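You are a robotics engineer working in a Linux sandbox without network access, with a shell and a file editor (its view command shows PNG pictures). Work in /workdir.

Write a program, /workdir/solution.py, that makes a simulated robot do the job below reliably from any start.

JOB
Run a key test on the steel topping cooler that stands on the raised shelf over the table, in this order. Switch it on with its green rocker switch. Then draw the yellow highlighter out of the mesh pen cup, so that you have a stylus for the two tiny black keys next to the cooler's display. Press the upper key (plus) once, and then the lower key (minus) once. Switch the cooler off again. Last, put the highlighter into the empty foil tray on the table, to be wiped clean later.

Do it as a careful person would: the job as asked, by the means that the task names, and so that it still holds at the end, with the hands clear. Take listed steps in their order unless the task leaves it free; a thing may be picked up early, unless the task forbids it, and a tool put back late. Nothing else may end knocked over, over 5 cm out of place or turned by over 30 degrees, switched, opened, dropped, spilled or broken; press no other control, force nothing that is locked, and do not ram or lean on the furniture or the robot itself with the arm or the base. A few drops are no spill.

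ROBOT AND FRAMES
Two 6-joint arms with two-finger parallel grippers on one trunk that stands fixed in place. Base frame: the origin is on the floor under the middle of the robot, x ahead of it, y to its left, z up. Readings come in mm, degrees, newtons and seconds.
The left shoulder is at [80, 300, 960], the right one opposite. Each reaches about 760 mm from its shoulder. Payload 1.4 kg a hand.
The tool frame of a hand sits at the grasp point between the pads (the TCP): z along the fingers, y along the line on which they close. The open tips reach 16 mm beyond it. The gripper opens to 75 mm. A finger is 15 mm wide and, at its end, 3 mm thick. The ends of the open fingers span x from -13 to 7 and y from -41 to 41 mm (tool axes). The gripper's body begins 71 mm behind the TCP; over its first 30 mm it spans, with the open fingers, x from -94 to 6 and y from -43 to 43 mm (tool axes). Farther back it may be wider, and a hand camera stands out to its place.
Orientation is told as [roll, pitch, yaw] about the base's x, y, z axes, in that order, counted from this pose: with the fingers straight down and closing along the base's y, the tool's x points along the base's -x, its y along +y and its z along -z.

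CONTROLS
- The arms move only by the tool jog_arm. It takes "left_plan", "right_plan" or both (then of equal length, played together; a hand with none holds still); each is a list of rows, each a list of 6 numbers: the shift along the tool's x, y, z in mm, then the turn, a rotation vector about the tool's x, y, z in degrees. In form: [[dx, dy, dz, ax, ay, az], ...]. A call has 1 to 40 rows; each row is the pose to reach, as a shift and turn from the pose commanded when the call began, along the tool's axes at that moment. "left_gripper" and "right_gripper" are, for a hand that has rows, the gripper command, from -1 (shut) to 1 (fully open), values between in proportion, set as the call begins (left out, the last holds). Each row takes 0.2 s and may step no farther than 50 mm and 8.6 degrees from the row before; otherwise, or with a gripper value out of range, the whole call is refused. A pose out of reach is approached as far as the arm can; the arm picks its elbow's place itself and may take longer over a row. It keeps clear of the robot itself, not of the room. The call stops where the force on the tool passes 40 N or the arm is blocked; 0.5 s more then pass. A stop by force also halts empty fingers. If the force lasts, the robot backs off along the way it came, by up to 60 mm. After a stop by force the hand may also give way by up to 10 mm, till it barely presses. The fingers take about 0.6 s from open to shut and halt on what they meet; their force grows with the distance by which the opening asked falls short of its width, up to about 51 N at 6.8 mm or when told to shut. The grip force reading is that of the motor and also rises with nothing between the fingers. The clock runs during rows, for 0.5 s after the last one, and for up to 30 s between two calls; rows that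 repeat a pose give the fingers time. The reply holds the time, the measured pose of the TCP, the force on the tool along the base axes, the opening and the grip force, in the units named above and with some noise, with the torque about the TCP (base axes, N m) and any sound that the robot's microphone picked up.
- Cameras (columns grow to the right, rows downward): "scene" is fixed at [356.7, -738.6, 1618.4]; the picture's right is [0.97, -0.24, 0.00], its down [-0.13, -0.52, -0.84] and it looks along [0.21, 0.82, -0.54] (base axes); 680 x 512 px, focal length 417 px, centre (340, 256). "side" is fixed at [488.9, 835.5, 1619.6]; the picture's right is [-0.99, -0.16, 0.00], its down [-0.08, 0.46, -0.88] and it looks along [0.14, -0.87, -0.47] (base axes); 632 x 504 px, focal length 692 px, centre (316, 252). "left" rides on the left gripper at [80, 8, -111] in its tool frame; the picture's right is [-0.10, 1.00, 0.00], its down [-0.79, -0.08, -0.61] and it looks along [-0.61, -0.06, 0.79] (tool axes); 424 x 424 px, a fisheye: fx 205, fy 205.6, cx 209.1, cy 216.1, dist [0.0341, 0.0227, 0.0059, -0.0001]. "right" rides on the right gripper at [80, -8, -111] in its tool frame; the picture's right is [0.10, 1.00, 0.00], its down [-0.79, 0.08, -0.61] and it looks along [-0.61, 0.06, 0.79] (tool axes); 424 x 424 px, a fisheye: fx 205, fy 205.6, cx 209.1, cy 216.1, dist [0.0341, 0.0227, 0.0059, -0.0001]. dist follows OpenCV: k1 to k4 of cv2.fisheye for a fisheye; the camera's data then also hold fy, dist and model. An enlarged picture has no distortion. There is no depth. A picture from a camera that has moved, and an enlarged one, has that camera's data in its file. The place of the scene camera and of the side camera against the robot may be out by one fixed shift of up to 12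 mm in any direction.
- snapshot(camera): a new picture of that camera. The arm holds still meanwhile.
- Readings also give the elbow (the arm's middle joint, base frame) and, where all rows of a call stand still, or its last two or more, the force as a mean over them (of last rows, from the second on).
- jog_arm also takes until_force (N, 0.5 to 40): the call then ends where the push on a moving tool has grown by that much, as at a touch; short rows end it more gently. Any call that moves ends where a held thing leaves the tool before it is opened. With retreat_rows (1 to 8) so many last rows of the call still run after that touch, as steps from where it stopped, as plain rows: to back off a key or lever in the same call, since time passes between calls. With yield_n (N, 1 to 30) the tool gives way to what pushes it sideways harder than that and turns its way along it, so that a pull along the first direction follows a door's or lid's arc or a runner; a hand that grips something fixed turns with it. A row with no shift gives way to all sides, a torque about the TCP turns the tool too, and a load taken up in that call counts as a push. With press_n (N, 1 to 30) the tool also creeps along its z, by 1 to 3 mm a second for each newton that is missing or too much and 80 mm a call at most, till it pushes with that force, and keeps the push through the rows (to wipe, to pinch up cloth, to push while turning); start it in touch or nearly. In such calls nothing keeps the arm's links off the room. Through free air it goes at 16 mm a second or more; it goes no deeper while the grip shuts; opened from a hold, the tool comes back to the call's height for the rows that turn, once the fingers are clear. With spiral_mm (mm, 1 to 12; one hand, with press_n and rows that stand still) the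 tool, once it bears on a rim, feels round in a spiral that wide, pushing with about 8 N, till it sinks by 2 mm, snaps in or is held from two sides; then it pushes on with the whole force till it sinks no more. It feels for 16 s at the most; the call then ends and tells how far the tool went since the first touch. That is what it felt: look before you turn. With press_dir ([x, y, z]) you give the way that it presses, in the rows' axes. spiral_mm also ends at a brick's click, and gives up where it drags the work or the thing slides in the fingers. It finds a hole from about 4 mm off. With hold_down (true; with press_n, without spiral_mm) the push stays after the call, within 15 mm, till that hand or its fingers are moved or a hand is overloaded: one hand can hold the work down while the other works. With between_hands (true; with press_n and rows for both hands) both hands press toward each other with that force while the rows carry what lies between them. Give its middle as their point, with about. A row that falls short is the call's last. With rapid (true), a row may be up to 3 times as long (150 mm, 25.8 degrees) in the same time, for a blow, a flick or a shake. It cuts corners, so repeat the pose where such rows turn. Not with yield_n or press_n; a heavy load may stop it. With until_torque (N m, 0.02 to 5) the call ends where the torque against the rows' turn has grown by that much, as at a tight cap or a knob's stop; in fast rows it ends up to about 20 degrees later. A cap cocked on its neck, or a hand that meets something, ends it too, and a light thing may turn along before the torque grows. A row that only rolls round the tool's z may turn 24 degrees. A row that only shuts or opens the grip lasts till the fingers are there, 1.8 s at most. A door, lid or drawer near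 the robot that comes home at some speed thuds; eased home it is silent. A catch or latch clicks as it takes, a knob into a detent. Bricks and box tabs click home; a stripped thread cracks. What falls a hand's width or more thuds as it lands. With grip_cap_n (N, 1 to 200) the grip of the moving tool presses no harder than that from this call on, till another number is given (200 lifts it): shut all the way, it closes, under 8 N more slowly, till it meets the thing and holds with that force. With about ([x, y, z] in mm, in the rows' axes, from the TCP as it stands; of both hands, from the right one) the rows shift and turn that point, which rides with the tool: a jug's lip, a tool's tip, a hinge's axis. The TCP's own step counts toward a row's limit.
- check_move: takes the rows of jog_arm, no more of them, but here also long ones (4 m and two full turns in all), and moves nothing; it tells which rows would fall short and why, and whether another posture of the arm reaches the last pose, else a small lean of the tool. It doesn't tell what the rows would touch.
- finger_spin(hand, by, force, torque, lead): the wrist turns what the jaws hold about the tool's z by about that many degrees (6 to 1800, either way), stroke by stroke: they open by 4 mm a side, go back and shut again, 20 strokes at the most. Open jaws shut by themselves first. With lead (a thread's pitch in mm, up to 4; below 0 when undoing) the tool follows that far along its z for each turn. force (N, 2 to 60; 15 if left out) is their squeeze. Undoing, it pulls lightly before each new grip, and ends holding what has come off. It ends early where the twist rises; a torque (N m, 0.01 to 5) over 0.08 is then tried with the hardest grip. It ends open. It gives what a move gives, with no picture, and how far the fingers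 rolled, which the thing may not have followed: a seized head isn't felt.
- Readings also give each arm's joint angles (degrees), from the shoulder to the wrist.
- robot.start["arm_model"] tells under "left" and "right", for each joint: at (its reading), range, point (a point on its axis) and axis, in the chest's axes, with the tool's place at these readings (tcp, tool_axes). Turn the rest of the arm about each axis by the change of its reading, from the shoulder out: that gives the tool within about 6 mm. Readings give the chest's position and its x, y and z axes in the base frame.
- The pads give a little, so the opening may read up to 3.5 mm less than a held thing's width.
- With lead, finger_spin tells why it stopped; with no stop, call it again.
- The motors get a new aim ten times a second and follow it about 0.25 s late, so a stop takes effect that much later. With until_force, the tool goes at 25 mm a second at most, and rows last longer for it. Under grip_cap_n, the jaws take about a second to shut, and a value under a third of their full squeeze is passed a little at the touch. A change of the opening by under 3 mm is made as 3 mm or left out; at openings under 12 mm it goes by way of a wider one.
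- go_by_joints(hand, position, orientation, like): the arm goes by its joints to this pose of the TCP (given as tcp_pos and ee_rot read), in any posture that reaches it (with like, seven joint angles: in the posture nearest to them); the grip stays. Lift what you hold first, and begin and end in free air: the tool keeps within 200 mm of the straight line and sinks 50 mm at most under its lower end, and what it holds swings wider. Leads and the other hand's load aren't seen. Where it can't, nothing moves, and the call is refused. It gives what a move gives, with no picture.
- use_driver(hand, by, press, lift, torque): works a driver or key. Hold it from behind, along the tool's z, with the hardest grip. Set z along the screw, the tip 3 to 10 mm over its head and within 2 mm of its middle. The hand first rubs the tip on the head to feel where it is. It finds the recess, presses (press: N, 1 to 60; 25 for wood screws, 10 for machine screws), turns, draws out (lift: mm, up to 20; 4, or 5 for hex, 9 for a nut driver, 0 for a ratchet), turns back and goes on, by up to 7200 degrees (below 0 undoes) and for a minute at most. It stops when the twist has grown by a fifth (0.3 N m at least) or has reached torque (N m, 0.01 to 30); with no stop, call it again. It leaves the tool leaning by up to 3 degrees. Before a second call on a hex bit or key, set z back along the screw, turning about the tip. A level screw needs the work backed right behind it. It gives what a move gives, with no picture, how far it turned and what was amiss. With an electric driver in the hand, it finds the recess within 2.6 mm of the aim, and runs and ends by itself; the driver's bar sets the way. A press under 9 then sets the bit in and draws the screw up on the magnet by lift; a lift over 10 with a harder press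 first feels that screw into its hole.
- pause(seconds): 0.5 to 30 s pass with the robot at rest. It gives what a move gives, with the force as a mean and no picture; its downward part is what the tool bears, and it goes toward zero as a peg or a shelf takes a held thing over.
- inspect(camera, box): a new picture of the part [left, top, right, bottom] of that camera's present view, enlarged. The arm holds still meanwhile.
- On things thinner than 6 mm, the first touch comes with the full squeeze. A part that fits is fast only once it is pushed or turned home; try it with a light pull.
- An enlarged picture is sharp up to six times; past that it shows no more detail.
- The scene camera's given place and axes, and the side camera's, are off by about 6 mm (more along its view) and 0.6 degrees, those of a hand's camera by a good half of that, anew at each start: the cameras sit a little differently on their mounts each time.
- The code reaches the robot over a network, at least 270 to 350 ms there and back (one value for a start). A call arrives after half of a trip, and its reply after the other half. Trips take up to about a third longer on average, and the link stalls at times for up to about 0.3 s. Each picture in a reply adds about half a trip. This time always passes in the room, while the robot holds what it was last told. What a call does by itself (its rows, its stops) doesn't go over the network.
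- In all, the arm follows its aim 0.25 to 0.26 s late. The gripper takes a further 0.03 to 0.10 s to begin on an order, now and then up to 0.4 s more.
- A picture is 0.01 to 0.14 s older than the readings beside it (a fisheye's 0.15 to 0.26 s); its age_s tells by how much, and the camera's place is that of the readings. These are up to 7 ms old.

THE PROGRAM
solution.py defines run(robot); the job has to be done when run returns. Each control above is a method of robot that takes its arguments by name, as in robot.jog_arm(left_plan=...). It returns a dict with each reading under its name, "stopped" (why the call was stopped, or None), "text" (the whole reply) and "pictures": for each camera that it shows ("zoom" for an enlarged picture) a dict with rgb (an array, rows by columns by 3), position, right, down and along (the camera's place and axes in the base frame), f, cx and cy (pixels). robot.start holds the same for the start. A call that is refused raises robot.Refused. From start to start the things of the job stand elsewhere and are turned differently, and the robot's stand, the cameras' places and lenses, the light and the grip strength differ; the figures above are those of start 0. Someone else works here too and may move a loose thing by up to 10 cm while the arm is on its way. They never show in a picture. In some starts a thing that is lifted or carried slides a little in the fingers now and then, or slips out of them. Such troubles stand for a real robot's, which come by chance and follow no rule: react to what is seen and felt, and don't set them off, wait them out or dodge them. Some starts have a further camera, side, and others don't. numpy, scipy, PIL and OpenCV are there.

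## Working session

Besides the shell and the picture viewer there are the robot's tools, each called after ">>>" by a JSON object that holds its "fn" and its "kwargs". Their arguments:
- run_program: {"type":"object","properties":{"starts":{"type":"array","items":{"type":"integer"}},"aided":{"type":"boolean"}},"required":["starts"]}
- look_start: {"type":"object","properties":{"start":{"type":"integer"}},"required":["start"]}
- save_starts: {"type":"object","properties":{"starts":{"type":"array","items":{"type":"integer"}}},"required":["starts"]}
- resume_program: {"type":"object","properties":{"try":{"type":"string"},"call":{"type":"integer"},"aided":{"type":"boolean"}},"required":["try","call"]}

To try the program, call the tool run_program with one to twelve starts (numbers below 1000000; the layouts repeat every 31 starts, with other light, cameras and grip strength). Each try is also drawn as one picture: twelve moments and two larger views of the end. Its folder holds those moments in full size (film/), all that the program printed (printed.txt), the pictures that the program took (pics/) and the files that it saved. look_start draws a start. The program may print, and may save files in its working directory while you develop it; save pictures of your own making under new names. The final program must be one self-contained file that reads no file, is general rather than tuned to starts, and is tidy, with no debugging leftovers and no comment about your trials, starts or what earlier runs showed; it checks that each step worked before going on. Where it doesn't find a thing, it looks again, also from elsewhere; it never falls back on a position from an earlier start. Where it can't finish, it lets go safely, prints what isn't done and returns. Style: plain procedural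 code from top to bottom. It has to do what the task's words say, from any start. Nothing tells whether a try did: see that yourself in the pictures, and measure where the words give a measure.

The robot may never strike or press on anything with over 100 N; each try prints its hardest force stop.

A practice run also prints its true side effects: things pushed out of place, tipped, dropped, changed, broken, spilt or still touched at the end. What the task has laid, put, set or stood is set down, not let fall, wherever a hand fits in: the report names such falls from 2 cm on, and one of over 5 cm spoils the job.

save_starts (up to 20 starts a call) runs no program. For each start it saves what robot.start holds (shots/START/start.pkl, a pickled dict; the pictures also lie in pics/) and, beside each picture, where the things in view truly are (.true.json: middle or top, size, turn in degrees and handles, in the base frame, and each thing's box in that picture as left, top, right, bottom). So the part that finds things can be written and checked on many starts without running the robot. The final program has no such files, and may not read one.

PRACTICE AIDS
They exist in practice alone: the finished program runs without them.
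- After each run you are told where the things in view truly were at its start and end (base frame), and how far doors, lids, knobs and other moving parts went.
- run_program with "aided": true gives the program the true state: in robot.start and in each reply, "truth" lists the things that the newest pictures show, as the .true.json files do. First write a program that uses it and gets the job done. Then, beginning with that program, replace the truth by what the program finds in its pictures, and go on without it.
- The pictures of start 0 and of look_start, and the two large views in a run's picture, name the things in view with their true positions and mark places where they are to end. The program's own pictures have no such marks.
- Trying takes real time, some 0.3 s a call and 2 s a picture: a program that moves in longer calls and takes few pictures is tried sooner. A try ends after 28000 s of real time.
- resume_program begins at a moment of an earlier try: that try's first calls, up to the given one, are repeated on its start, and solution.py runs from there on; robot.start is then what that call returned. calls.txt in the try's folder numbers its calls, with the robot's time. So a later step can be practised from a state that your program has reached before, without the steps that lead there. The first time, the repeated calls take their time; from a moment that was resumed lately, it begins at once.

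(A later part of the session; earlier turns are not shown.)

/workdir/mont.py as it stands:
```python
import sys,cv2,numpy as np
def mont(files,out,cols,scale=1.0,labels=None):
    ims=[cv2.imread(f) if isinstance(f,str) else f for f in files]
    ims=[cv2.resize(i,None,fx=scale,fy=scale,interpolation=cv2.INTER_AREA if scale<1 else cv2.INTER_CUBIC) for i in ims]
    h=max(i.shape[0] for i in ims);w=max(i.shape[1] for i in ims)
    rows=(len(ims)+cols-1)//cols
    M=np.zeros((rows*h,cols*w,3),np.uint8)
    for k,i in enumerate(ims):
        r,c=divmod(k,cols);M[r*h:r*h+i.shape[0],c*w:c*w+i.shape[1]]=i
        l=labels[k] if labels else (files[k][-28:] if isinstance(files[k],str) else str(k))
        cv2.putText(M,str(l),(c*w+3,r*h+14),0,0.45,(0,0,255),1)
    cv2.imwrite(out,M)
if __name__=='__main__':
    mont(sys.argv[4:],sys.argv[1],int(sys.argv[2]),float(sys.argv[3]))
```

>>> {"fn": "run_program", "kwargs": {"starts": [64,65,67,68,69,70,41,43,46,47]}}

```text
start 64: the program ran to its end; ended at 365 s after 216 calls; force stops 0; side effects: none; picture: runs/014_start64/film.png
truly, at the start (base frame, mm): topping cooler power switch middle [779.0, 166.0, 1250.0], turned to -7.0 degrees (shut -7.0, open 7.0); highlighter middle [555.0, -109.0, 914.0], turned -4.0 degrees; topping cooler warmer key middle [774.0, 136.0, 1210.0], slid to -0.0 (shut 0.0, open 2.0); topping cooler colder key middle [774.0, 136.0, 1191.0], slid to -0.0 (shut 0.0, open 2.0); foil tray middle [575.0, -382.0, 871.0], turned 62.0 degrees; mesh pen cup middle [568.0, -108.0, 899.0], turned -4.0 degrees; pan divider bar middle [760.0, 198.0, 1115.0], turned -4.0 degrees
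truly, at the end (base frame, mm): topping cooler power switch middle [779.0, 166.0, 1250.0], turned to -7.0 degrees (shut -7.0, open 7.0); highlighter middle [576.0, -383.0, 866.0], turned -99.0 degrees; topping cooler warmer key middle [774.0, 136.0, 1210.0], slid to -0.0 (shut 0.0, open 2.0); topping cooler colder key middle [774.0, 136.0, 1191.0], slid to -0.0 (shut 0.0, open 2.0); foil tray middle [580.0, -371.0, 871.0], turned 63.0 degrees; mesh pen cup middle [567.0, -108.0, 899.0], turned -5.0 degrees; pan divider bar middle [760.0, 198.0, 1115.0], turned -4.0 degrees
truly, parts that move: topping cooler power switch turns from -7 (shut) to 7 (open) degrees: -7 at the start, -7 to 7 on the way, -7 at the end; topping cooler warmer key slides from 0 (shut) to 2 (open) mm: -0 at the start, -0 to 2 on the way, -0 at the end; topping cooler colder key slides from 0 (shut) to 2 (open) mm: -0 at the start, -0 to 2 on the way, -0 at the end; desk fan speed dial turns from 0 (shut) to 180 (open) degrees: 0 at the start, 0 to 0 on the way, 0 at the end; tape roll turns from 0 (shut) to 360 (open) degrees: -0 at the start, -0 to -0 on the way, -0 at the end; tray sealer head turns from 0 (shut) to 62 (open) degrees: -0 at the start, -0 to -0 on the way, -0 at the end; tray sealer power switch turns from -7 (shut) to 7 (open) degrees: -7 at the start, -7 to -7 on the way, -7 at the end

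start 65: the program ran to its end; ended at 304 s after 193 calls; force stops 0; side effects: none; picture: runs/014_start65/film.png
truly, at the start (base frame, mm): topping cooler power switch middle [785.0, 441.0, 1250.0], turned to -7.0 degrees (shut -7.0, open 7.0); highlighter middle [597.0, 141.0, 914.0], turned 3.0 degrees; topping cooler warmer key middle [783.0, 411.0, 1210.0], slid to -0.0 (shut 0.0, open 2.0); topping cooler colder key middle [783.0, 411.0, 1191.0], slid to -0.0 (shut 0.0, open 2.0); foil tray middle [582.0, -43.0, 871.0], turned -167.0 degrees; mesh pen cup middle [610.0, 144.0, 899.0], turned 3.0 degrees; tray sealer power switch middle [774.0, -484.0, 891.0], turned to -7.0 degrees (shut -7.0, open 7.0)
truly, at the end (base frame, mm): topping cooler power switch middle [785.0, 441.0, 1250.0], turned to -7.0 degrees (shut -7.0, open 7.0); highlighter middle [582.0, -48.0, 866.0], turned -131.0 degrees; topping cooler warmer key middle [783.0, 411.0, 1210.0], slid to -0.0 (shut 0.0, open 2.0); topping cooler colder key middle [783.0, 411.0, 1191.0], slid to -0.0 (shut 0.0, open 2.0); foil tray middle [587.0, -44.0, 871.0], turned -167.0 degrees; mesh pen cup middle [609.0, 143.0, 899.0], turned 3.0 degrees; pan divider bar middle [762.0, 471.0, 1115.0], turned 3.0 degrees
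truly, parts that move: topping cooler power switch turns from -7 (shut) to 7 (open) degrees: -7 at the start, -7 to 7 on the way, -7 at the end; topping cooler warmer key slides from 0 (shut) to 2 (open) mm: -0 at the start, -0 to 2 on the way, -0 at the end; topping cooler colder key slides from 0 (shut) to 2 (open) mm: -0 at the start, -0 to 2 on the way, -0 at the end; tray sealer power switch turns from -7 (shut) to 7 (open) degrees: -7 at the start, -7 to -7 on the way, -7 at the end; desk fan speed dial turns from 0 (shut) to 180 (open) degrees: 0 at the start, 0 to 0 on the way, 0 at the end; tape roll turns from 0 (shut) to 360 (open) degrees: -0 at the start, -0 to -0 on the way, -0 at the end

start 67: the program ran to its end; ended at 310 s after 196 calls; force stops 0; side effects: none; picture: runs/014_start67/film.png
truly, at the start (base frame, mm): topping cooler power switch middle [750.0, 269.0, 1250.0], turned to -7.0 degrees (shut -7.0, open 7.0); highlighter middle [557.0, -28.0, 914.0], turned 2.0 degrees; topping cooler warmer key middle [748.0, 239.0, 1210.0], slid to -0.0 (shut 0.0, open 2.0); topping cooler colder key middle [748.0, 239.0, 1191.0], slid to -0.0 (shut 0.0, open 2.0); foil tray middle [592.0, -231.0, 871.0], turned 60.0 degrees; mesh pen cup middle [570.0, -25.0, 899.0], turned 2.0 degrees; pan divider bar middle [728.0, 299.0, 1115.0], turned 2.0 degrees
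truly, at the end (base frame, mm): topping cooler power switch middle [750.0, 269.0, 1250.0], turned to -7.0 degrees (shut -7.0, open 7.0); highlighter middle [590.0, -243.0, 866.0], turned -114.0 degrees; topping cooler warmer key middle [748.0, 239.0, 1210.0], slid to -0.0 (shut 0.0, open 2.0); topping cooler colder key middle [748.0, 239.0, 1191.0], slid to -0.0 (shut 0.0, open 2.0); foil tray middle [598.0, -227.0, 871.0], turned 60.0 degrees; pan divider bar middle [728.0, 299.0, 1115.0], turned 2.0 degrees; mesh pen cup middle [569.0, -26.0, 899.0], turned 2.0 degrees
truly, parts that move: topping cooler power switch turns from -7 (shut) to 7 (open) degrees: -7 at the start, -7 to 7 on the way, -7 at the end; topping cooler warmer key slides from 0 (shut) to 2 (open) mm: -0 at the start, -0 to 2 on the way, -0 at the end; topping cooler colder key slides from 0 (shut) to 2 (open) mm: -0 at the start, -0 to 2 on the way, -0 at the end; desk fan speed dial turns from 0 (shut) to 180 (open) degrees: 0 at the start, 0 to 0 on the way, 0 at the end; tape roll turns from 0 (shut) to 360 (open) degrees: -0 at the start, -0 to -0 on the way, -0 at the end; tray sealer power switch turns from -7 (shut) to 7 (open) degrees: -7 at the start, -7 to -7 on the way, -7 at the end

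start 68: the program ran to its end; ended at 360 s after 223 calls; force stops 0; side effects: none; picture: runs/014_start68/film.png
truly, at the start (base frame, mm): topping cooler power switch middle [781.0, 438.0, 1250.0], turned to -7.0 degrees (shut -7.0, open 7.0); highlighter middle [594.0, 137.0, 914.0], turned 3.0 degrees; topping cooler warmer key middle [779.0, 408.0, 1210.0], slid to -0.0 (shut 0.0, open 2.0); topping cooler colder key middle [779.0, 408.0, 1191.0], slid to -0.0 (shut 0.0, open 2.0); foil tray middle [631.0, -89.0, 871.0], turned -11.0 degrees; mesh pen cup middle [607.0, 139.0, 899.0], turned 3.0 degrees; tray sealer power switch middle [773.0, -488.0, 891.0], turned to -7.0 degrees (shut -7.0, open 7.0)
truly, at the end (base frame, mm): topping cooler power switch middle [781.0, 438.0, 1250.0], turned to -7.0 degrees (shut -7.0, open 7.0); highlighter middle [633.0, -89.0, 866.0], turned 175.0 degrees; topping cooler warmer key middle [779.0, 408.0, 1210.0], slid to -0.0 (shut 0.0, open 2.0); topping cooler colder key middle [779.0, 408.0, 1191.0], slid to -0.0 (shut 0.0, open 2.0); foil tray middle [638.0, -89.0, 871.0], turned -11.0 degrees; mesh pen cup middle [605.0, 139.0, 899.0], turned 2.0 degrees; pan divider bar middle [758.0, 468.0, 1115.0], turned 4.0 degrees
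truly, parts that move: topping cooler power switch turns from -7 (shut) to 7 (open) degrees: -7 at the start, -7 to 7 on the way, -7 at the end; topping cooler warmer key slides from 0 (shut) to 2 (open) mm: -0 at the start, -0 to 2 on the way, -0 at the end; topping cooler colder key slides from 0 (shut) to 2 (open) mm: -0 at the start, -0 to 2 on the way, -0 at the end; tray sealer power switch turns from -7 (shut) to 7 (open) degrees: -7 at the start, -7 to -7 on the way, -7 at the end; desk fan speed dial turns from 0 (shut) to 180 (open) degrees: 0 at the start, 0 to 0 on the way, 0 at the end; tape roll turns from 0 (shut) to 360 (open) degrees: -0 at the start, -0 to -0 on the way, -0 at the end

start 69: the program ran to its end; ended at 305 s after 192 calls; force stops 0; side effects: none; picture: runs/014_start69/film.png
truly, at the start (base frame, mm): topping cooler power switch middle [463.0, 673.0, 1250.0], turned to -7.0 degrees (shut -7.0, open 7.0); highlighter middle [485.0, 319.0, 914.0], turned 38.0 degrees; topping cooler warmer key middle [479.0, 647.0, 1210.0], slid to -0.0 (shut 0.0, open 2.0); topping cooler colder key middle [479.0, 647.0, 1191.0], slid to -0.0 (shut 0.0, open 2.0); foil tray middle [662.0, 157.0, 871.0], turned -146.0 degrees; mesh pen cup middle [494.0, 329.0, 899.0], turned 38.0 degrees
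truly, at the end (base frame, mm): topping cooler power switch middle [463.0, 673.0, 1250.0], turned to -7.0 degrees (shut -7.0, open 7.0); highlighter middle [660.0, 149.0, 866.0], turned -103.0 degrees; topping cooler warmer key middle [479.0, 647.0, 1210.0], slid to -0.0 (shut 0.0, open 2.0); topping cooler colder key middle [479.0, 647.0, 1191.0], slid to -0.0 (shut 0.0, open 2.0); foil tray middle [668.0, 159.0, 871.0], turned -146.0 degrees; mesh pen cup middle [494.0, 329.0, 899.0], turned 38.0 degrees; pan divider bar middle [427.0, 684.0, 1115.0], turned 39.0 degrees; spice shaker middle [594.0, 625.0, 1415.0], turned -14.0 degrees
truly, parts that move: topping cooler power switch turns from -7 (shut) to 7 (open) degrees: -7 at the start, -7 to 7 on the way, -7 at the end; topping cooler warmer key slides from 0 (shut) to 2 (open) mm: -0 at the start, -0 to 2 on the way, -0 at the end; topping cooler colder key slides from 0 (shut) to 2 (open) mm: -0 at the start, -0 to 2 on the way, -0 at the end; tape roll turns from 0 (shut) to 360 (open) degrees: -0 at the start, -0 to -0 on the way, -0 at the end; tray sealer head turns from 0 (shut) to 62 (open) degrees: -0 at the start, -0 to -0 on the way, -0 at the end

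start 70: the program ran to its end; ended at 550 s after 328 calls; force stops 0; side effects: foil tray was pushed out of place; picture: runs/014_start70/film.png
truly, at the start (base frame, mm): topping cooler power switch middle [760.0, 215.0, 1250.0], turned to -7.0 degrees (shut -7.0, open 7.0); highlighter middle [563.0, -79.0, 914.0], turned 1.0 degrees; topping cooler warmer key middle [758.0, 185.0, 1210.0], slid to -0.0 (shut 0.0, open 2.0); topping cooler colder key middle [758.0, 185.0, 1191.0], slid to -0.0 (shut 0.0, open 2.0); foil tray middle [617.0, -252.0, 871.0], turned -135.0 degrees; mesh pen cup middle [576.0, -77.0, 899.0], turned 1.0 degrees; pan divider bar middle [738.0, 246.0, 1115.0], turned 2.0 degrees
truly, at the end (base frame, mm): topping cooler power switch middle [760.0, 215.0, 1250.0], turned to -7.0 degrees (shut -7.0, open 7.0); highlighter middle [649.0, -288.0, 861.0], turned -19.0 degrees; topping cooler warmer key middle [758.0, 185.0, 1210.0], slid to -0.0 (shut 0.0, open 2.0); topping cooler colder key middle [758.0, 185.0, 1191.0], slid to -0.0 (shut 0.0, open 2.0); foil tray middle [650.0, -293.0, 871.0], turned -120.0 degrees; pan divider bar middle [738.0, 246.0, 1115.0], turned 2.0 degrees; mesh pen cup middle [576.0, -77.0, 899.0], turned 1.0 degrees; pan divider bar middle [733.0, 566.0, 1115.0], turned 1.0 degrees
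truly, parts that move: topping cooler power switch turns from -7 (shut) to 7 (open) degrees: -7 at the start, -7 to 7 on the way, -7 at the end; topping cooler warmer key slides from 0 (shut) to 2 (open) mm: -0 at the start, -0 to 2 on the way, -0 at the end; topping cooler colder key slides from 0 (shut) to 2 (open) mm: -0 at the start, -0 to 2 on the way, -0 at the end; desk fan speed dial turns from 0 (shut) to 180 (open) degrees: 0 at the start, 0 to 0 on the way, 0 at the end; tape roll turns from 0 (shut) to 360 (open) degrees: -0 at the start, -0 to -0 on the way, -0 at the end; tray sealer head turns from 0 (shut) to 62 (open) degrees: -0 at the start, -0 to -0 on the way, -0 at the end
Setback: the highlighter slipped out of the fingers
Setback: the highlighter could not be measured
Setback: no grasp reaches the highlighter
Setback: the highlighter could not be measured
Setback: the fingers missed the highlighter
Setback: no grasp reaches the highlighter
Setback: no grasp reaches the highlighter

start 41: the program ran to its end; ended at 368 s after 228 calls; force stops 0; side effects: none; picture: runs/014_start41/film.png
truly, at the start (base frame, mm): topping cooler power switch middle [793.0, 319.0, 1250.0], turned to -7.0 degrees (shut -7.0, open 7.0); highlighter middle [599.0, 22.0, 914.0], turned 2.0 degrees; topping cooler warmer key middle [791.0, 289.0, 1210.0], slid to -0.0 (shut 0.0, open 2.0); topping cooler colder key middle [791.0, 289.0, 1191.0], slid to -0.0 (shut 0.0, open 2.0); foil tray middle [593.0, -244.0, 871.0], turned -15.0 degrees; mesh pen cup middle [612.0, 25.0, 899.0], turned 2.0 degrees; pan divider bar middle [771.0, 349.0, 1115.0], turned 2.0 degrees
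truly, at the end (base frame, mm): topping cooler power switch middle [793.0, 319.0, 1250.0], turned to -7.0 degrees (shut -7.0, open 7.0); highlighter middle [584.0, -247.0, 866.0], turned 94.0 degrees; topping cooler warmer key middle [791.0, 289.0, 1210.0], slid to -0.0 (shut 0.0, open 2.0); topping cooler colder key middle [791.0, 289.0, 1191.0], slid to -0.0 (shut 0.0, open 2.0); foil tray middle [597.0, -246.0, 871.0], turned -15.0 degrees; pan divider bar middle [771.0, 349.0, 1115.0], turned 2.0 degrees
truly, parts that move: topping cooler power switch turns from -7 (shut) to 7 (open) degrees: -7 at the start, -7 to 7 on the way, -7 at the end; topping cooler warmer key slides from 0 (shut) to 2 (open) mm: -0 at the start, -0 to 2 on the way, -0 at the end; topping cooler colder key slides from 0 (shut) to 2 (open) mm: -0 at the start, -0 to 2 on the way, -0 at the end; desk fan speed dial turns from 0 (shut) to 180 (open) degrees: 0 at the start, 0 to 0 on the way, 0 at the end; tape roll turns from 0 (shut) to 360 (open) degrees: -0 at the start, -0 to -0 on the way, -0 at the end; tray sealer power switch turns from -7 (shut) to 7 (open) degrees: -7 at the start, -7 to -7 on the way, -7 at the end; tray sealer head turns from 0 (shut) to 62 (open) degrees: -0 at the start, -0 to -0 on the way, -0 at the end

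start 43: the program ran to its end; ended at 387 s after 225 calls; force stops 0; side effects: none; picture: runs/014_start43/film.png
truly, at the start (base frame, mm): topping cooler power switch middle [756.0, 280.0, 1250.0], turned to -7.0 degrees (shut -7.0, open 7.0); highlighter middle [564.0, -18.0, 914.0], turned 2.0 degrees; topping cooler warmer key middle [754.0, 250.0, 1210.0], slid to -0.0 (shut 0.0, open 2.0); topping cooler colder key middle [754.0, 250.0, 1191.0], slid to -0.0 (shut 0.0, open 2.0); foil tray middle [601.0, -242.0, 871.0], turned 50.0 degrees; mesh pen cup middle [577.0, -15.0, 899.0], turned 2.0 degrees; pan divider bar middle [734.0, 310.0, 1115.0], turned 2.0 degrees
truly, at the end (base frame, mm): topping cooler power switch middle [756.0, 280.0, 1250.0], turned to -7.0 degrees (shut -7.0, open 7.0); highlighter middle [594.0, -252.0, 866.0], turned -140.0 degrees; topping cooler warmer key middle [754.0, 250.0, 1210.0], slid to -0.0 (shut 0.0, open 2.0); topping cooler colder key middle [754.0, 250.0, 1191.0], slid to -0.0 (shut 0.0, open 2.0); foil tray middle [607.0, -239.0, 871.0], turned 49.0 degrees; pan divider bar middle [734.0, 310.0, 1115.0], turned 2.0 degrees
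truly, parts that move: topping cooler power switch turns from -7 (shut) to 7 (open) degrees: -7 at the start, -7 to 7 on the way, -7 at the end; topping cooler warmer key slides from 0 (shut) to 2 (open) mm: -0 at the start, -0 to 2 on the way, -0 at the end; topping cooler colder key slides from 0 (shut) to 2 (open) mm: -0 at the start, -0 to 1.7 on the way, -0 at the end; desk fan speed dial turns from 0 (shut) to 180 (open) degrees: 0 at the start, 0 to 0 on the way, 0 at the end; tape roll turns from 0 (shut) to 360 (open) degrees: -0 at the start, -0 to -0 on the way, -0 at the end; tray sealer head turns from 0 (shut) to 62 (open) degrees: -0 at the start, -0 to -0 on the way, -0 at the end

start 46: the program ran to its end; ended at 333 s after 202 calls; force stops 0; side effects: none; picture: runs/014_start46/film.png
truly, at the start (base frame, mm): topping cooler power switch middle [789.0, 268.0, 1250.0], turned to -7.0 degrees (shut -7.0, open 7.0); highlighter middle [582.0, -20.0, 914.0], turned -1.0 degrees; topping cooler warmer key middle [785.0, 238.0, 1210.0], slid to -0.0 (shut 0.0, open 2.0); topping cooler colder key middle [785.0, 238.0, 1191.0], slid to -0.0 (shut 0.0, open 2.0); foil tray middle [600.0, -273.0, 871.0], turned -13.0 degrees; mesh pen cup middle [595.0, -18.0, 899.0], turned -1.0 degrees; pan divider bar middle [768.0, 299.0, 1115.0], turned 0.0 degrees
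truly, at the end (base frame, mm): topping cooler power switch middle [789.0, 268.0, 1250.0], turned to -7.0 degrees (shut -7.0, open 7.0); highlighter middle [599.0, -278.0, 866.0], turned -130.0 degrees; topping cooler warmer key middle [785.0, 238.0, 1210.0], slid to -0.0 (shut 0.0, open 2.0); topping cooler colder key middle [785.0, 238.0, 1191.0], slid to -0.0 (shut 0.0, open 2.0); foil tray middle [607.0, -275.0, 871.0], turned -14.0 degrees; pan divider bar middle [768.0, 299.0, 1115.0], turned 0.0 degrees
truly, parts that move: topping cooler power switch turns from -7 (shut) to 7 (open) degrees: -7 at the start, -7 to 7 on the way, -7 at the end; topping cooler warmer key slides from 0 (shut) to 2 (open) mm: -0 at the start, -0 to 2 on the way, -0 at the end; topping cooler colder key slides from 0 (shut) to 2 (open) mm: -0 at the start, -0 to 2 on the way, -0 at the end; desk fan speed dial turns from 0 (shut) to 180 (open) degrees: 0 at the start, 0 to 0 on the way, 0 at the end; tape roll turns from 0 (shut) to 360 (open) degrees: -0 at the start, -0 to -0 on the way, -0 at the end; tray sealer head turns from 0 (shut) to 62 (open) degrees: -0 at the start, -0 to -0 on the way, -0 at the end

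start 47: the program ran to its end; ended at 307 s after 195 calls; force stops 0; side effects: none; picture: runs/014_start47/film.png
truly, at the start (base frame, mm): topping cooler power switch middle [783.0, 376.0, 1250.0], turned to -7.0 degrees (shut -7.0, open 7.0); highlighter middle [564.0, 97.0, 914.0], turned -3.0 degrees; topping cooler warmer key middle [778.0, 346.0, 1210.0], slid to -0.0 (shut 0.0, open 2.0); topping cooler colder key middle [778.0, 346.0, 1191.0], slid to -0.0 (shut 0.0, open 2.0); foil tray middle [530.0, -204.0, 871.0], turned -109.0 degrees; mesh pen cup middle [577.0, 99.0, 899.0], turned -3.0 degrees; tray sealer power switch middle [674.0, -543.0, 891.0], turned to -7.0 degrees (shut -7.0, open 7.0); pan divider bar middle [764.0, 408.0, 1115.0], turned -3.0 degrees
truly, at the end (base frame, mm): topping cooler power switch middle [783.0, 376.0, 1250.0], turned to -7.0 degrees (shut -7.0, open 7.0); highlighter middle [539.0, -193.0, 866.0], turned 63.0 degrees; topping cooler warmer key middle [778.0, 346.0, 1210.0], slid to -0.0 (shut 0.0, open 2.0); topping cooler colder key middle [778.0, 346.0, 1191.0], slid to -0.0 (shut 0.0, open 2.0); foil tray middle [532.0, -210.0, 871.0], turned -109.0 degrees; pan divider bar middle [764.0, 408.0, 1115.0], turned -3.0 degrees; mesh pen cup middle [577.0, 98.0, 899.0], turned -4.0 degrees
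truly, parts that move: topping cooler power switch turns from -7 (shut) to 7 (open) degrees: -7 at the start, -7 to 7 on the way, -7 at the end; topping cooler warmer key slides from 0 (shut) to 2 (open) mm: -0 at the start, -0 to 2 on the way, -0 at the end; topping cooler colder key slides from 0 (shut) to 2 (open) mm: -0 at the start, -0 to 2 on the way, -0 at the end; tray sealer power switch turns from -7 (shut) to 7 (open) degrees: -7 at the start, -7 to -7 on the way, -7 at the end; tape roll turns from 0 (shut) to 360 (open) degrees: -0 at the start, -0 to -0 on the way, -0 at the end
```

```bash
cd /workdir && cp -r src bak/src014 && grep -n "=====\|#####" runs/014_start70/trace.txt; awk '/===== put_in_tray/{p=1} p' runs/014_start70/trace.txt | sed 's/ spring.*//' | tr -s ' ' | cut -c1-140 | sed -n '22,75p'
```

```text
1:===== get_ready
50:===== switch True
87:===== take_stylus
117:===== press_key [ -4.  -29.5 -39.3]
143:===== press_key [ -4.  -29.5 -58.3]
169:===== switch False
200:===== put_in_tray
232:##### Setback: the highlighter slipped out of the fingers
256:##### Setback: the highlighter could not be measured
280:##### Setback: no grasp reaches the highlighter
304:##### Setback: the highlighter could not be measured
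348:##### Setback: the fingers missed the highlighter
373:##### Setback: no grasp reaches the highlighter
397:##### Setback: no grasp reaches the highlighter
462:===== clear_hands
 [259s] right glide<close_on_pen<hand_over<put_in_tray q [ 20. 25. 96. -42. 50. 80.] miss [-0. 0.1 1.1]
 pic 88 right view_pen<close_on_pen<hand_over<put_in_tray
 fit_pen 1 [-0.5 0.5 0.6 0.3 0.1 -0.3] 6.9 0.95 [ 535.8 60.7 1151.1] tilt 89
 fingers right 0 -> 13.0
 fingers left 50 -> 50.0
 [266s] left glide<hand_over<put_in_tray<attempt q [ -2. 17. 112. -56. 32. 92.] miss [-1.2 -1.6 3.2]
 [270s] left travel<withdraw<hand_over<put_in_tray q [ -0. -35. 118. 17. 90. 0.] miss [-1.5 0.6 1.5]
 pic 89 right view_pen<measure_grasp<hand_over
 fit_pen 1 [ 25.6 1.3 -16. -0.3 -15.6 -0.2] 54.0 0.50 [ 510.1 47.4 1142.5] tilt 84
 grasp [36.1 1.3 18. ] slant 9.4 ends [45.7 1.6 76.2] [ 26.4 1.1 -40.2] w 13.0 slid 45.3
!!! [274s] right ['heard: thud, thud', 'stopped in row 12 (right hand): the held thing left the tool; the commanded pose is now the measured
##### Setback: the highlighter slipped out of the fingers
 [278s] right travel<withdraw<back_off<attempt q [ 0. -35. 118. 17. 90. 0.] miss [-0.6 -0.5 2.2]
 pic 90 scene find_tray<put_in_tray<attempt
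 tray [ 636. -252.4 42.1] moved [-13.5 -90.4 40.5] 0.47
 pic 91 scene sight_tray<find_tray<put_in_tray<attempt
 tray [ 632.6 -245.1 46.6] moved [2.4 7.7 4.5] 0.62
 [285s] right travel<aim_camera<look_at_tray<lies_in_tray q [ 7. 23. 73. 44. 91. 1.] miss [1.1 0.4 0.2]
 pic 92 right sight_tray<look_at_tray<lies_in_tray<put_in_tray
 tray [ 605. -243.8 46.6] moved [-18. 21. -0.] 0.83
 pic 93 right lies_in_tray<put_in_tray<attempt
 [289s] right travel<withdraw<put_in_tray<attempt q [ 0. -35. 118. 17. 90. 0.] miss [-0.3 0.6 0.4]
 pic 94 scene find_pen<put_in_tray<attempt
 pic 95 scene find_pen<put_in_tray<attempt
 fit_pen 1 [-0.2 -1.1 0.9 1.4 -2.8 -1.7] 4.6 0.95 [ 502.4 -227.7 877.3] tilt 69
 fit_pen 1 [-3.5 7.7 0.8 11.4 5.4 -4.7] 13.0 0.92 [ 486.9 -194.3 909.1] tilt 47
 fit_pen 1 [ -3.8 -1.3 4.4 -10.7 -4.3 -2.1] 7.6 0.93 [ 519.7 -242.2 855.7] tilt 79
 fingers left 75 -> 75.0
 [296s] left travel<aim_camera<pick_up<put_in_tray q [ 34. 38. 53. 44. 52. -32.] miss [ 2. -1.3 7. ]
 pic 96 left view_pen<pick_up<put_in_tray<attempt
 [300s] left travel<aim_camera<pick_up<put_in_tray q [ 68. 43. 44. 49. 129. 33.] miss [-1.1 -0.8 1.5]
 pic 97 left view_pen<pick_up<put_in_tray<attempt
 fit_pen 2 [ 2.1 1.3 -1.6 3.2 -0.4 -20.3] 67.9 0.46 [ 500. -234.6 858.3] tilt 93
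 fit_pen 2 [ 4.8 2.5 -1.7 -0.6 2. 14.4] 65.9 0.41 [ 500.8 -235.2 857.2] tilt 92
 fit_pen 2 [ 10.2 -19.6 -2.6 19.5 4.6 20.6] 73.5 0.42 [ 499.2 -234.2 858.9] tilt 86
##### Setback: the highlighter could not be measured
 [306s] left travel<withdraw<back_off<attempt q [ -0. -35. 118. 17. 90. 0.] miss [0.1 0.5 4.8]
 pic 98 scene find_tray<put_in_tray<attempt
 tray [ 631.3 -245.9 46.6] moved [-18. -83.8 45. ] 0.45
 pic 99 scene sight_tray<find_tray<put_in_tray<attempt
 tray [ 634.5 -244.8 46.6] moved [ 3. -1.5 -0. ] 0.65
 [313s] right travel<aim_camera<look_at_tray<lies_in_tray q [ 7. 23. 73. 44. 91. 1.] miss [-0. 0.3 0. ]
 pic 100 right sight_tray<look_at_tray<lies_in_tray<put_in_tray
 tray [ 606.8 -243.5 46.6] moved [-18. 21. -0.] 0.83
 pic 101 right lies_in_tray<put_in_tray<attempt
 [318s] right travel<withdraw<put_in_tray<attempt q [ 0. -35. 118. 17. 90. 0.] miss [-0.1 0.2 -0.9]
 pic 102 scene find_pen<put_in_tray<attempt
 pic 103 scene find_pen<put_in_tray<attempt
 fit_pen 1 [ 1.2 1.3 -0.8 0.3 -1.3 -1.5] 6.2 0.91 [ 500.7 -227.3 878.9] tilt 68
 fit_pen 1 [-0.7 8.6 2.3 11.5 3. -4.3] 16.2 0.83 [ 485. -193.9 910.8] tilt 47
 fit_pen 1 [ -4.1 -2.3 5.6 -11.5 -3.4 -1.2] 10.3 0.89 [ 520.1 -244.1 854.7] tilt 78
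 fingers right 75 -> 75.0
 [323s] right travel<aim_camera<pick_up<put_in_tray q [ 16. 21. 74. 59. 109. 34.] miss [-1.2 -0.5 -0.7]
 pic 104 right view_pen<pick_up<put_in_tray<attempt
```

```bash
cd /workdir && sed -n '270,461p' runs/014_start70/trace.txt | grep 'view_pen<pick_up\|view_pen<close\|fit_pen [23]\|####\|fingers.* 0\|grasp\|close_on\|laying' | sed 's/ spring.*//; s/<put_in.*attempt//' | tr -s ' ' | cut -c1-120; cat pv.py | head -20
```

```text
 pic 104 right view_pen<pick_up
 pic 105 right view_pen<pick_up
 fit_pen 2 [ -2.2 -5.6 2.5 -0.1 3. -12.3] 18.3 0.87 [ 503.9 -234.8 851.4] tilt 90
 fit_pen 2 [ 7.4 -3.8 1.8 -2.7 1.3 29.1] 25.5 0.82 [ 502. -236.4 854.6] tilt 91
 fit_pen 2 [ 9.9 -23.5 -12.1 22.9 10.4 14.6] 26.4 0.87 [ 503.8 -234.9 851.7] tilt 90
##### Setback: no grasp reaches the highlighter
 pic 112 left view_pen<pick_up
 pic 113 left view_pen<pick_up
 fit_pen 2 [ 8.8 1. -0.2 3.2 -0.4 -17.5] 71.6 0.44 [ 499.6 -235.8 858. ] tilt 93
 fit_pen 2 [ 5.2 1.2 -2.5 -0.4 2.1 13. ] 69.4 0.42 [ 500.3 -236.3 856.8] tilt 92
 fit_pen 2 [ 11.5 -20.3 -1.9 19.9 5.4 20.4] 78.0 0.42 [ 498.8 -235.4 858.4] tilt 87
##### Setback: the highlighter could not be measured
 pic 120 right view_pen<pick_up
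 pic 121 right view_pen<pick_up
 fit_pen 2 [ -2.3 -5.2 2.5 0.1 3. -11.8] 23.4 0.84 [ 503.5 -234.7 851.8] tilt 90
 fit_pen 2 [ 7.1 -3.9 1.5 -2.7 1.4 28.7] 28.9 0.77 [ 501.5 -236.6 854.9] tilt 91
 fit_pen 2 [ 9.8 -23.3 -12.7 22.8 10.5 14.2] 31.4 0.83 [ 503.6 -234.6 851.6] tilt 90
 [394s] right glide<close_on_pen<pick_up<put_in_tray q [-13. 25. 94. 58. 70. 105.] miss [-0.5 -0.2 -0.5]
 pic 122 right view_pen<close_on_pen<pick_up<put_in_tray
 fit_pen 3 [ 3.2 -0.2 -0.3 -0.3 0.1 8. ] 35.4 0.83 [ 500.6 -233.6 851. ] tilt 90
 [397s] right glide<close_on_pen<pick_up<put_in_tray q [-13. 34. 87. 64. 68. 105.] miss [ 0.8 1.9 11.7]
 pic 123 right view_pen<close_on_pen<pick_up<put_in_tray
 fit_pen 3 [ 1.7 0.1 1.1 -0.3 0.2 5.9] 44.9 0.84 [ 499.6 -231.8 851. ] tilt 90
 [401s] right glide<close_on_pen<pick_up<put_in_tray q [-11. 40. 85. 65. 66. 106.] miss [ 2.6 -3.1 12.1]
 pic 124 right view_pen<close_on_pen<pick_up<put_in_tray
 fit_pen 3 [ 0.3 -0.4 0.3 0. 0. 4.6] 55.3 0.87 [ 499.4 -231.3 850.6] tilt 90
 [403s] right glide<close_on_pen<pick_up<put_in_tray q [-12. 45. 79. 71. 65. 105.] miss [ 3.2 -3.6 14. ]
 pic 125 right view_pen<close_on_pen<pick_up<put_in_tray
 fit_pen 3 [ 1.3 -0.6 0.1 -0. -0. 4.7] 66.4 0.64 [ 498.3 -230.6 850.2] tilt 90
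 [406s] right glide<close_on_pen<pick_up<put_in_tray q [-12. 49. 73. 78. 64. 105.] miss [ 5. -5. 16.]
 pic 126 right view_pen<close_on_pen<pick_up<put_in_tray
 fit_pen 3 [ 0.4 0.8 -0.1 0.1 -0.1 4.5] 73.8 0.53 [ 498. -230.6 851.1] tilt 90
 fingers right 0 -> 0.0
##### Setback: the fingers missed the highlighter
 pic 133 right view_pen<pick_up
 pic 134 right view_pen<pick_up
 fit_pen 2 [ 2.9 -4.7 -3. -0.7 -1.8 9.3] 22.1 0.83 [ 503.3 -225.9 852.3] tilt 89
 fit_pen 2 [ 7.3 -4.7 1.6 2.1 0.3 32.1] 29.8 0.77 [ 501.1 -228.3 854.7] tilt 91
 fit_pen 2 [ 10.4 -22. -12.9 21.9 6.2 10.8] 29.5 0.83 [ 503.1 -226.1 852.8] tilt 89
##### Setback: no grasp reaches the highlighter
 pic 141 right view_pen<pick_up
 pic 142 right view_pen<pick_up
 fit_pen 2 [ 3.3 -4.9 -3.9 -0.9 -1.9 9.1] 18.3 0.83 [ 502.7 -225.6 852.1] tilt 89
 fit_pen 2 [ 7.1 5. -5.2 2.1 -0.3 -34.2] 33.5 0.76 [ 501.8 -225.6 854.9] tilt 89
 fit_pen 2 [ 10.5 -21.9 -13.9 21.7 6.2 10.7] 25.5 0.82 [ 502.5 -225.7 852.5] tilt 89
##### Setback: no grasp reaches the highlighter
 pic 149 right view_pen<pick_up
 pic 150 right view_pen<pick_up
 fit_pen 2 [ 2.5 -4.2 -3.8 -1.1 -1.9 9.9] 18.3 0.83 [ 502.7 -225.8 852.8] tilt 89
 fit_pen 2 [ 6.8 -4.2 4.6 2.2 0.4 33.6] 32.5 0.77 [ 501.6 -226.2 855.2] tilt 91
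 fit_pen 2 [ 9.9 -21.5 -13.5 21.6 6. 11.4] 25.3 0.83 [ 502.6 -225.8 853.1] tilt 89
 [497s] right glide<close_on_pen<pick_up<put_in_tray q [ -0. 29. 81. 63. 72. -56.] miss [ 0.6 -0. -2.3]
 pic 151 right view_pen<close_on_pen<pick_up<put_in_tray
 fit_pen 3 [ -2.9 -2.3 3.3 1.5 0.3 -14.6] 46.8 0.84 [ 498.8 -227.4 850.1] tilt 91
 [500s] right glide<close_on_pen<pick_up<put_in_tray q [ -4. 45. 63. 78. 63. -60.] miss [ 0.4 -0.4 -0.3]
 pic 152 right view_pen<close_on_pen<pick_up<put_in_tray
 fit_pen 3 [-0.6 5.5 -2.2 -0.8 -0.1 6.3] 41.9 0.73 [ 499.8 -225.4 855.6] tilt 90
 [503s] right glide<close_on_pen<pick_up<put_in_tray q [ 0. 39. 78. 63. 67. -56.] miss [ 1.2 -5. 7.2]
 pic 153 right view_pen<close_on_pen<pick_up<put_in_tray
 fit_pen 3 [-0.8 -5.9 3.1 0.6 0.1 6.7] 78.3 0.52 [ 497.7 -227.7 849.7] tilt 90
 [505s] right glide<close_on_pen<pick_up<put_in_tray q [ 1. 33. 89. 51. 70. -55.] miss [ 2. -2.3 9.8]
 pic 154 right view_pen<close_on_pen<pick_up<put_in_tray
 fit_pen 3 [-1.8 0.1 0.5 1.1 0.2 -7.8] 62.1 0.78 [ 495.9 -227.2 849.6] tilt 91
 [508s] right glide<close_on_pen<pick_up<put_in_tray q [ -1. 39. 80. 61. 65. -57.] miss [ 4. -4.2 13.2]
 pic 155 right view_pen<close_on_pen<pick_up<put_in_tray
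 fit_pen 3 [ 2.2 -0.5 0. -0.9 -0.2 7.5] 73.7 0.48 [ 497.7 -228.3 849.1] tilt 90
 fingers right 0 -> 23.1
 pic 156 right view_pen<measure_grasp<pick_up
 grasp [-44.4 0.2 27.7] slant 113.4 ends [9.8 0.1 4.2] [-98.5 0.3 51.1] w 23.1 slid 19.7
 laying right 3.3 tcp [-50.1 -3.4 26.7] [-50.1 -3.4 26.7] pitch 65 65 rock 18 [ -3. 49. 61. 49. 77. -75.]
 pic 158 right view_pen<measure_grasp<put_in_tray
 grasp [-42.7 -0.1 25.7] slant 114.0 ends [11.2 0.1 1.7] [-96.6 -0.3 49.8] w 23.1 slid 2.9
 fingers right 0 -> 23.7
# pv.py RUN cols scale idx... : pictures with the yellow outline drawn
import sys,lv
from solution import *
from mont import mont
P=lv.pics(sys.argv[1]); ims=[];lab=[]
for k in sys.argv[4:]:
    i,t,c,p=P[int(k)]; im=p['rgb'][:,:,::-1].copy(); m=yellowness(p)[1].astype(np.uint8)
    cv2.drawContours(im,cv2.findContours(m,cv2.RETR_LIST,cv2.CHAIN_APPROX_NONE)[0],-1,(255,0,0),1)
    ps=yellow_patches(p,12)
    v=ps and graze(p,np.concatenate([x for x in ps if len(x)>.1*len(ps[0])]))
    if v:
        for uv in pixels(p,v[1]@p['pose'][:3,:3]): cv2.circle(im,tuple(np.round(uv*8).astype(int)),10,(0,0,255),-1,cv2.LINE_AA,3)
    ims.append(im);lab.append(f'{i} {t} {c}')
mont(ims,'v/a.png',int(sys.argv[2]),float(sys.argv[3]),lab)
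```

```bash
cd /workdir && wc -l src/* && cat mk.sh
```

```text
   81 src/a_geom.py
   97 src/b_cam.py
   60 src/c_arm.py
  127 src/d_fit.py
   90 src/d_pen.py
   35 src/d_tray.py
  324 src/e_move.py
   82 src/f_panel.py
  158 src/g_pen.py
  135 src/h_press.py
  123 src/i_tray.py
   67 src/z_run.py
 1379 total
#!/bin/bash
# ./mk.sh  -> dev build (with logging);  ./mk.sh final -> clean build
if [ "$1" = final ]; then cat src/*.py > solution.py; else cat src/*.py dev/dbg.py "$@" > solution.py; fi
```

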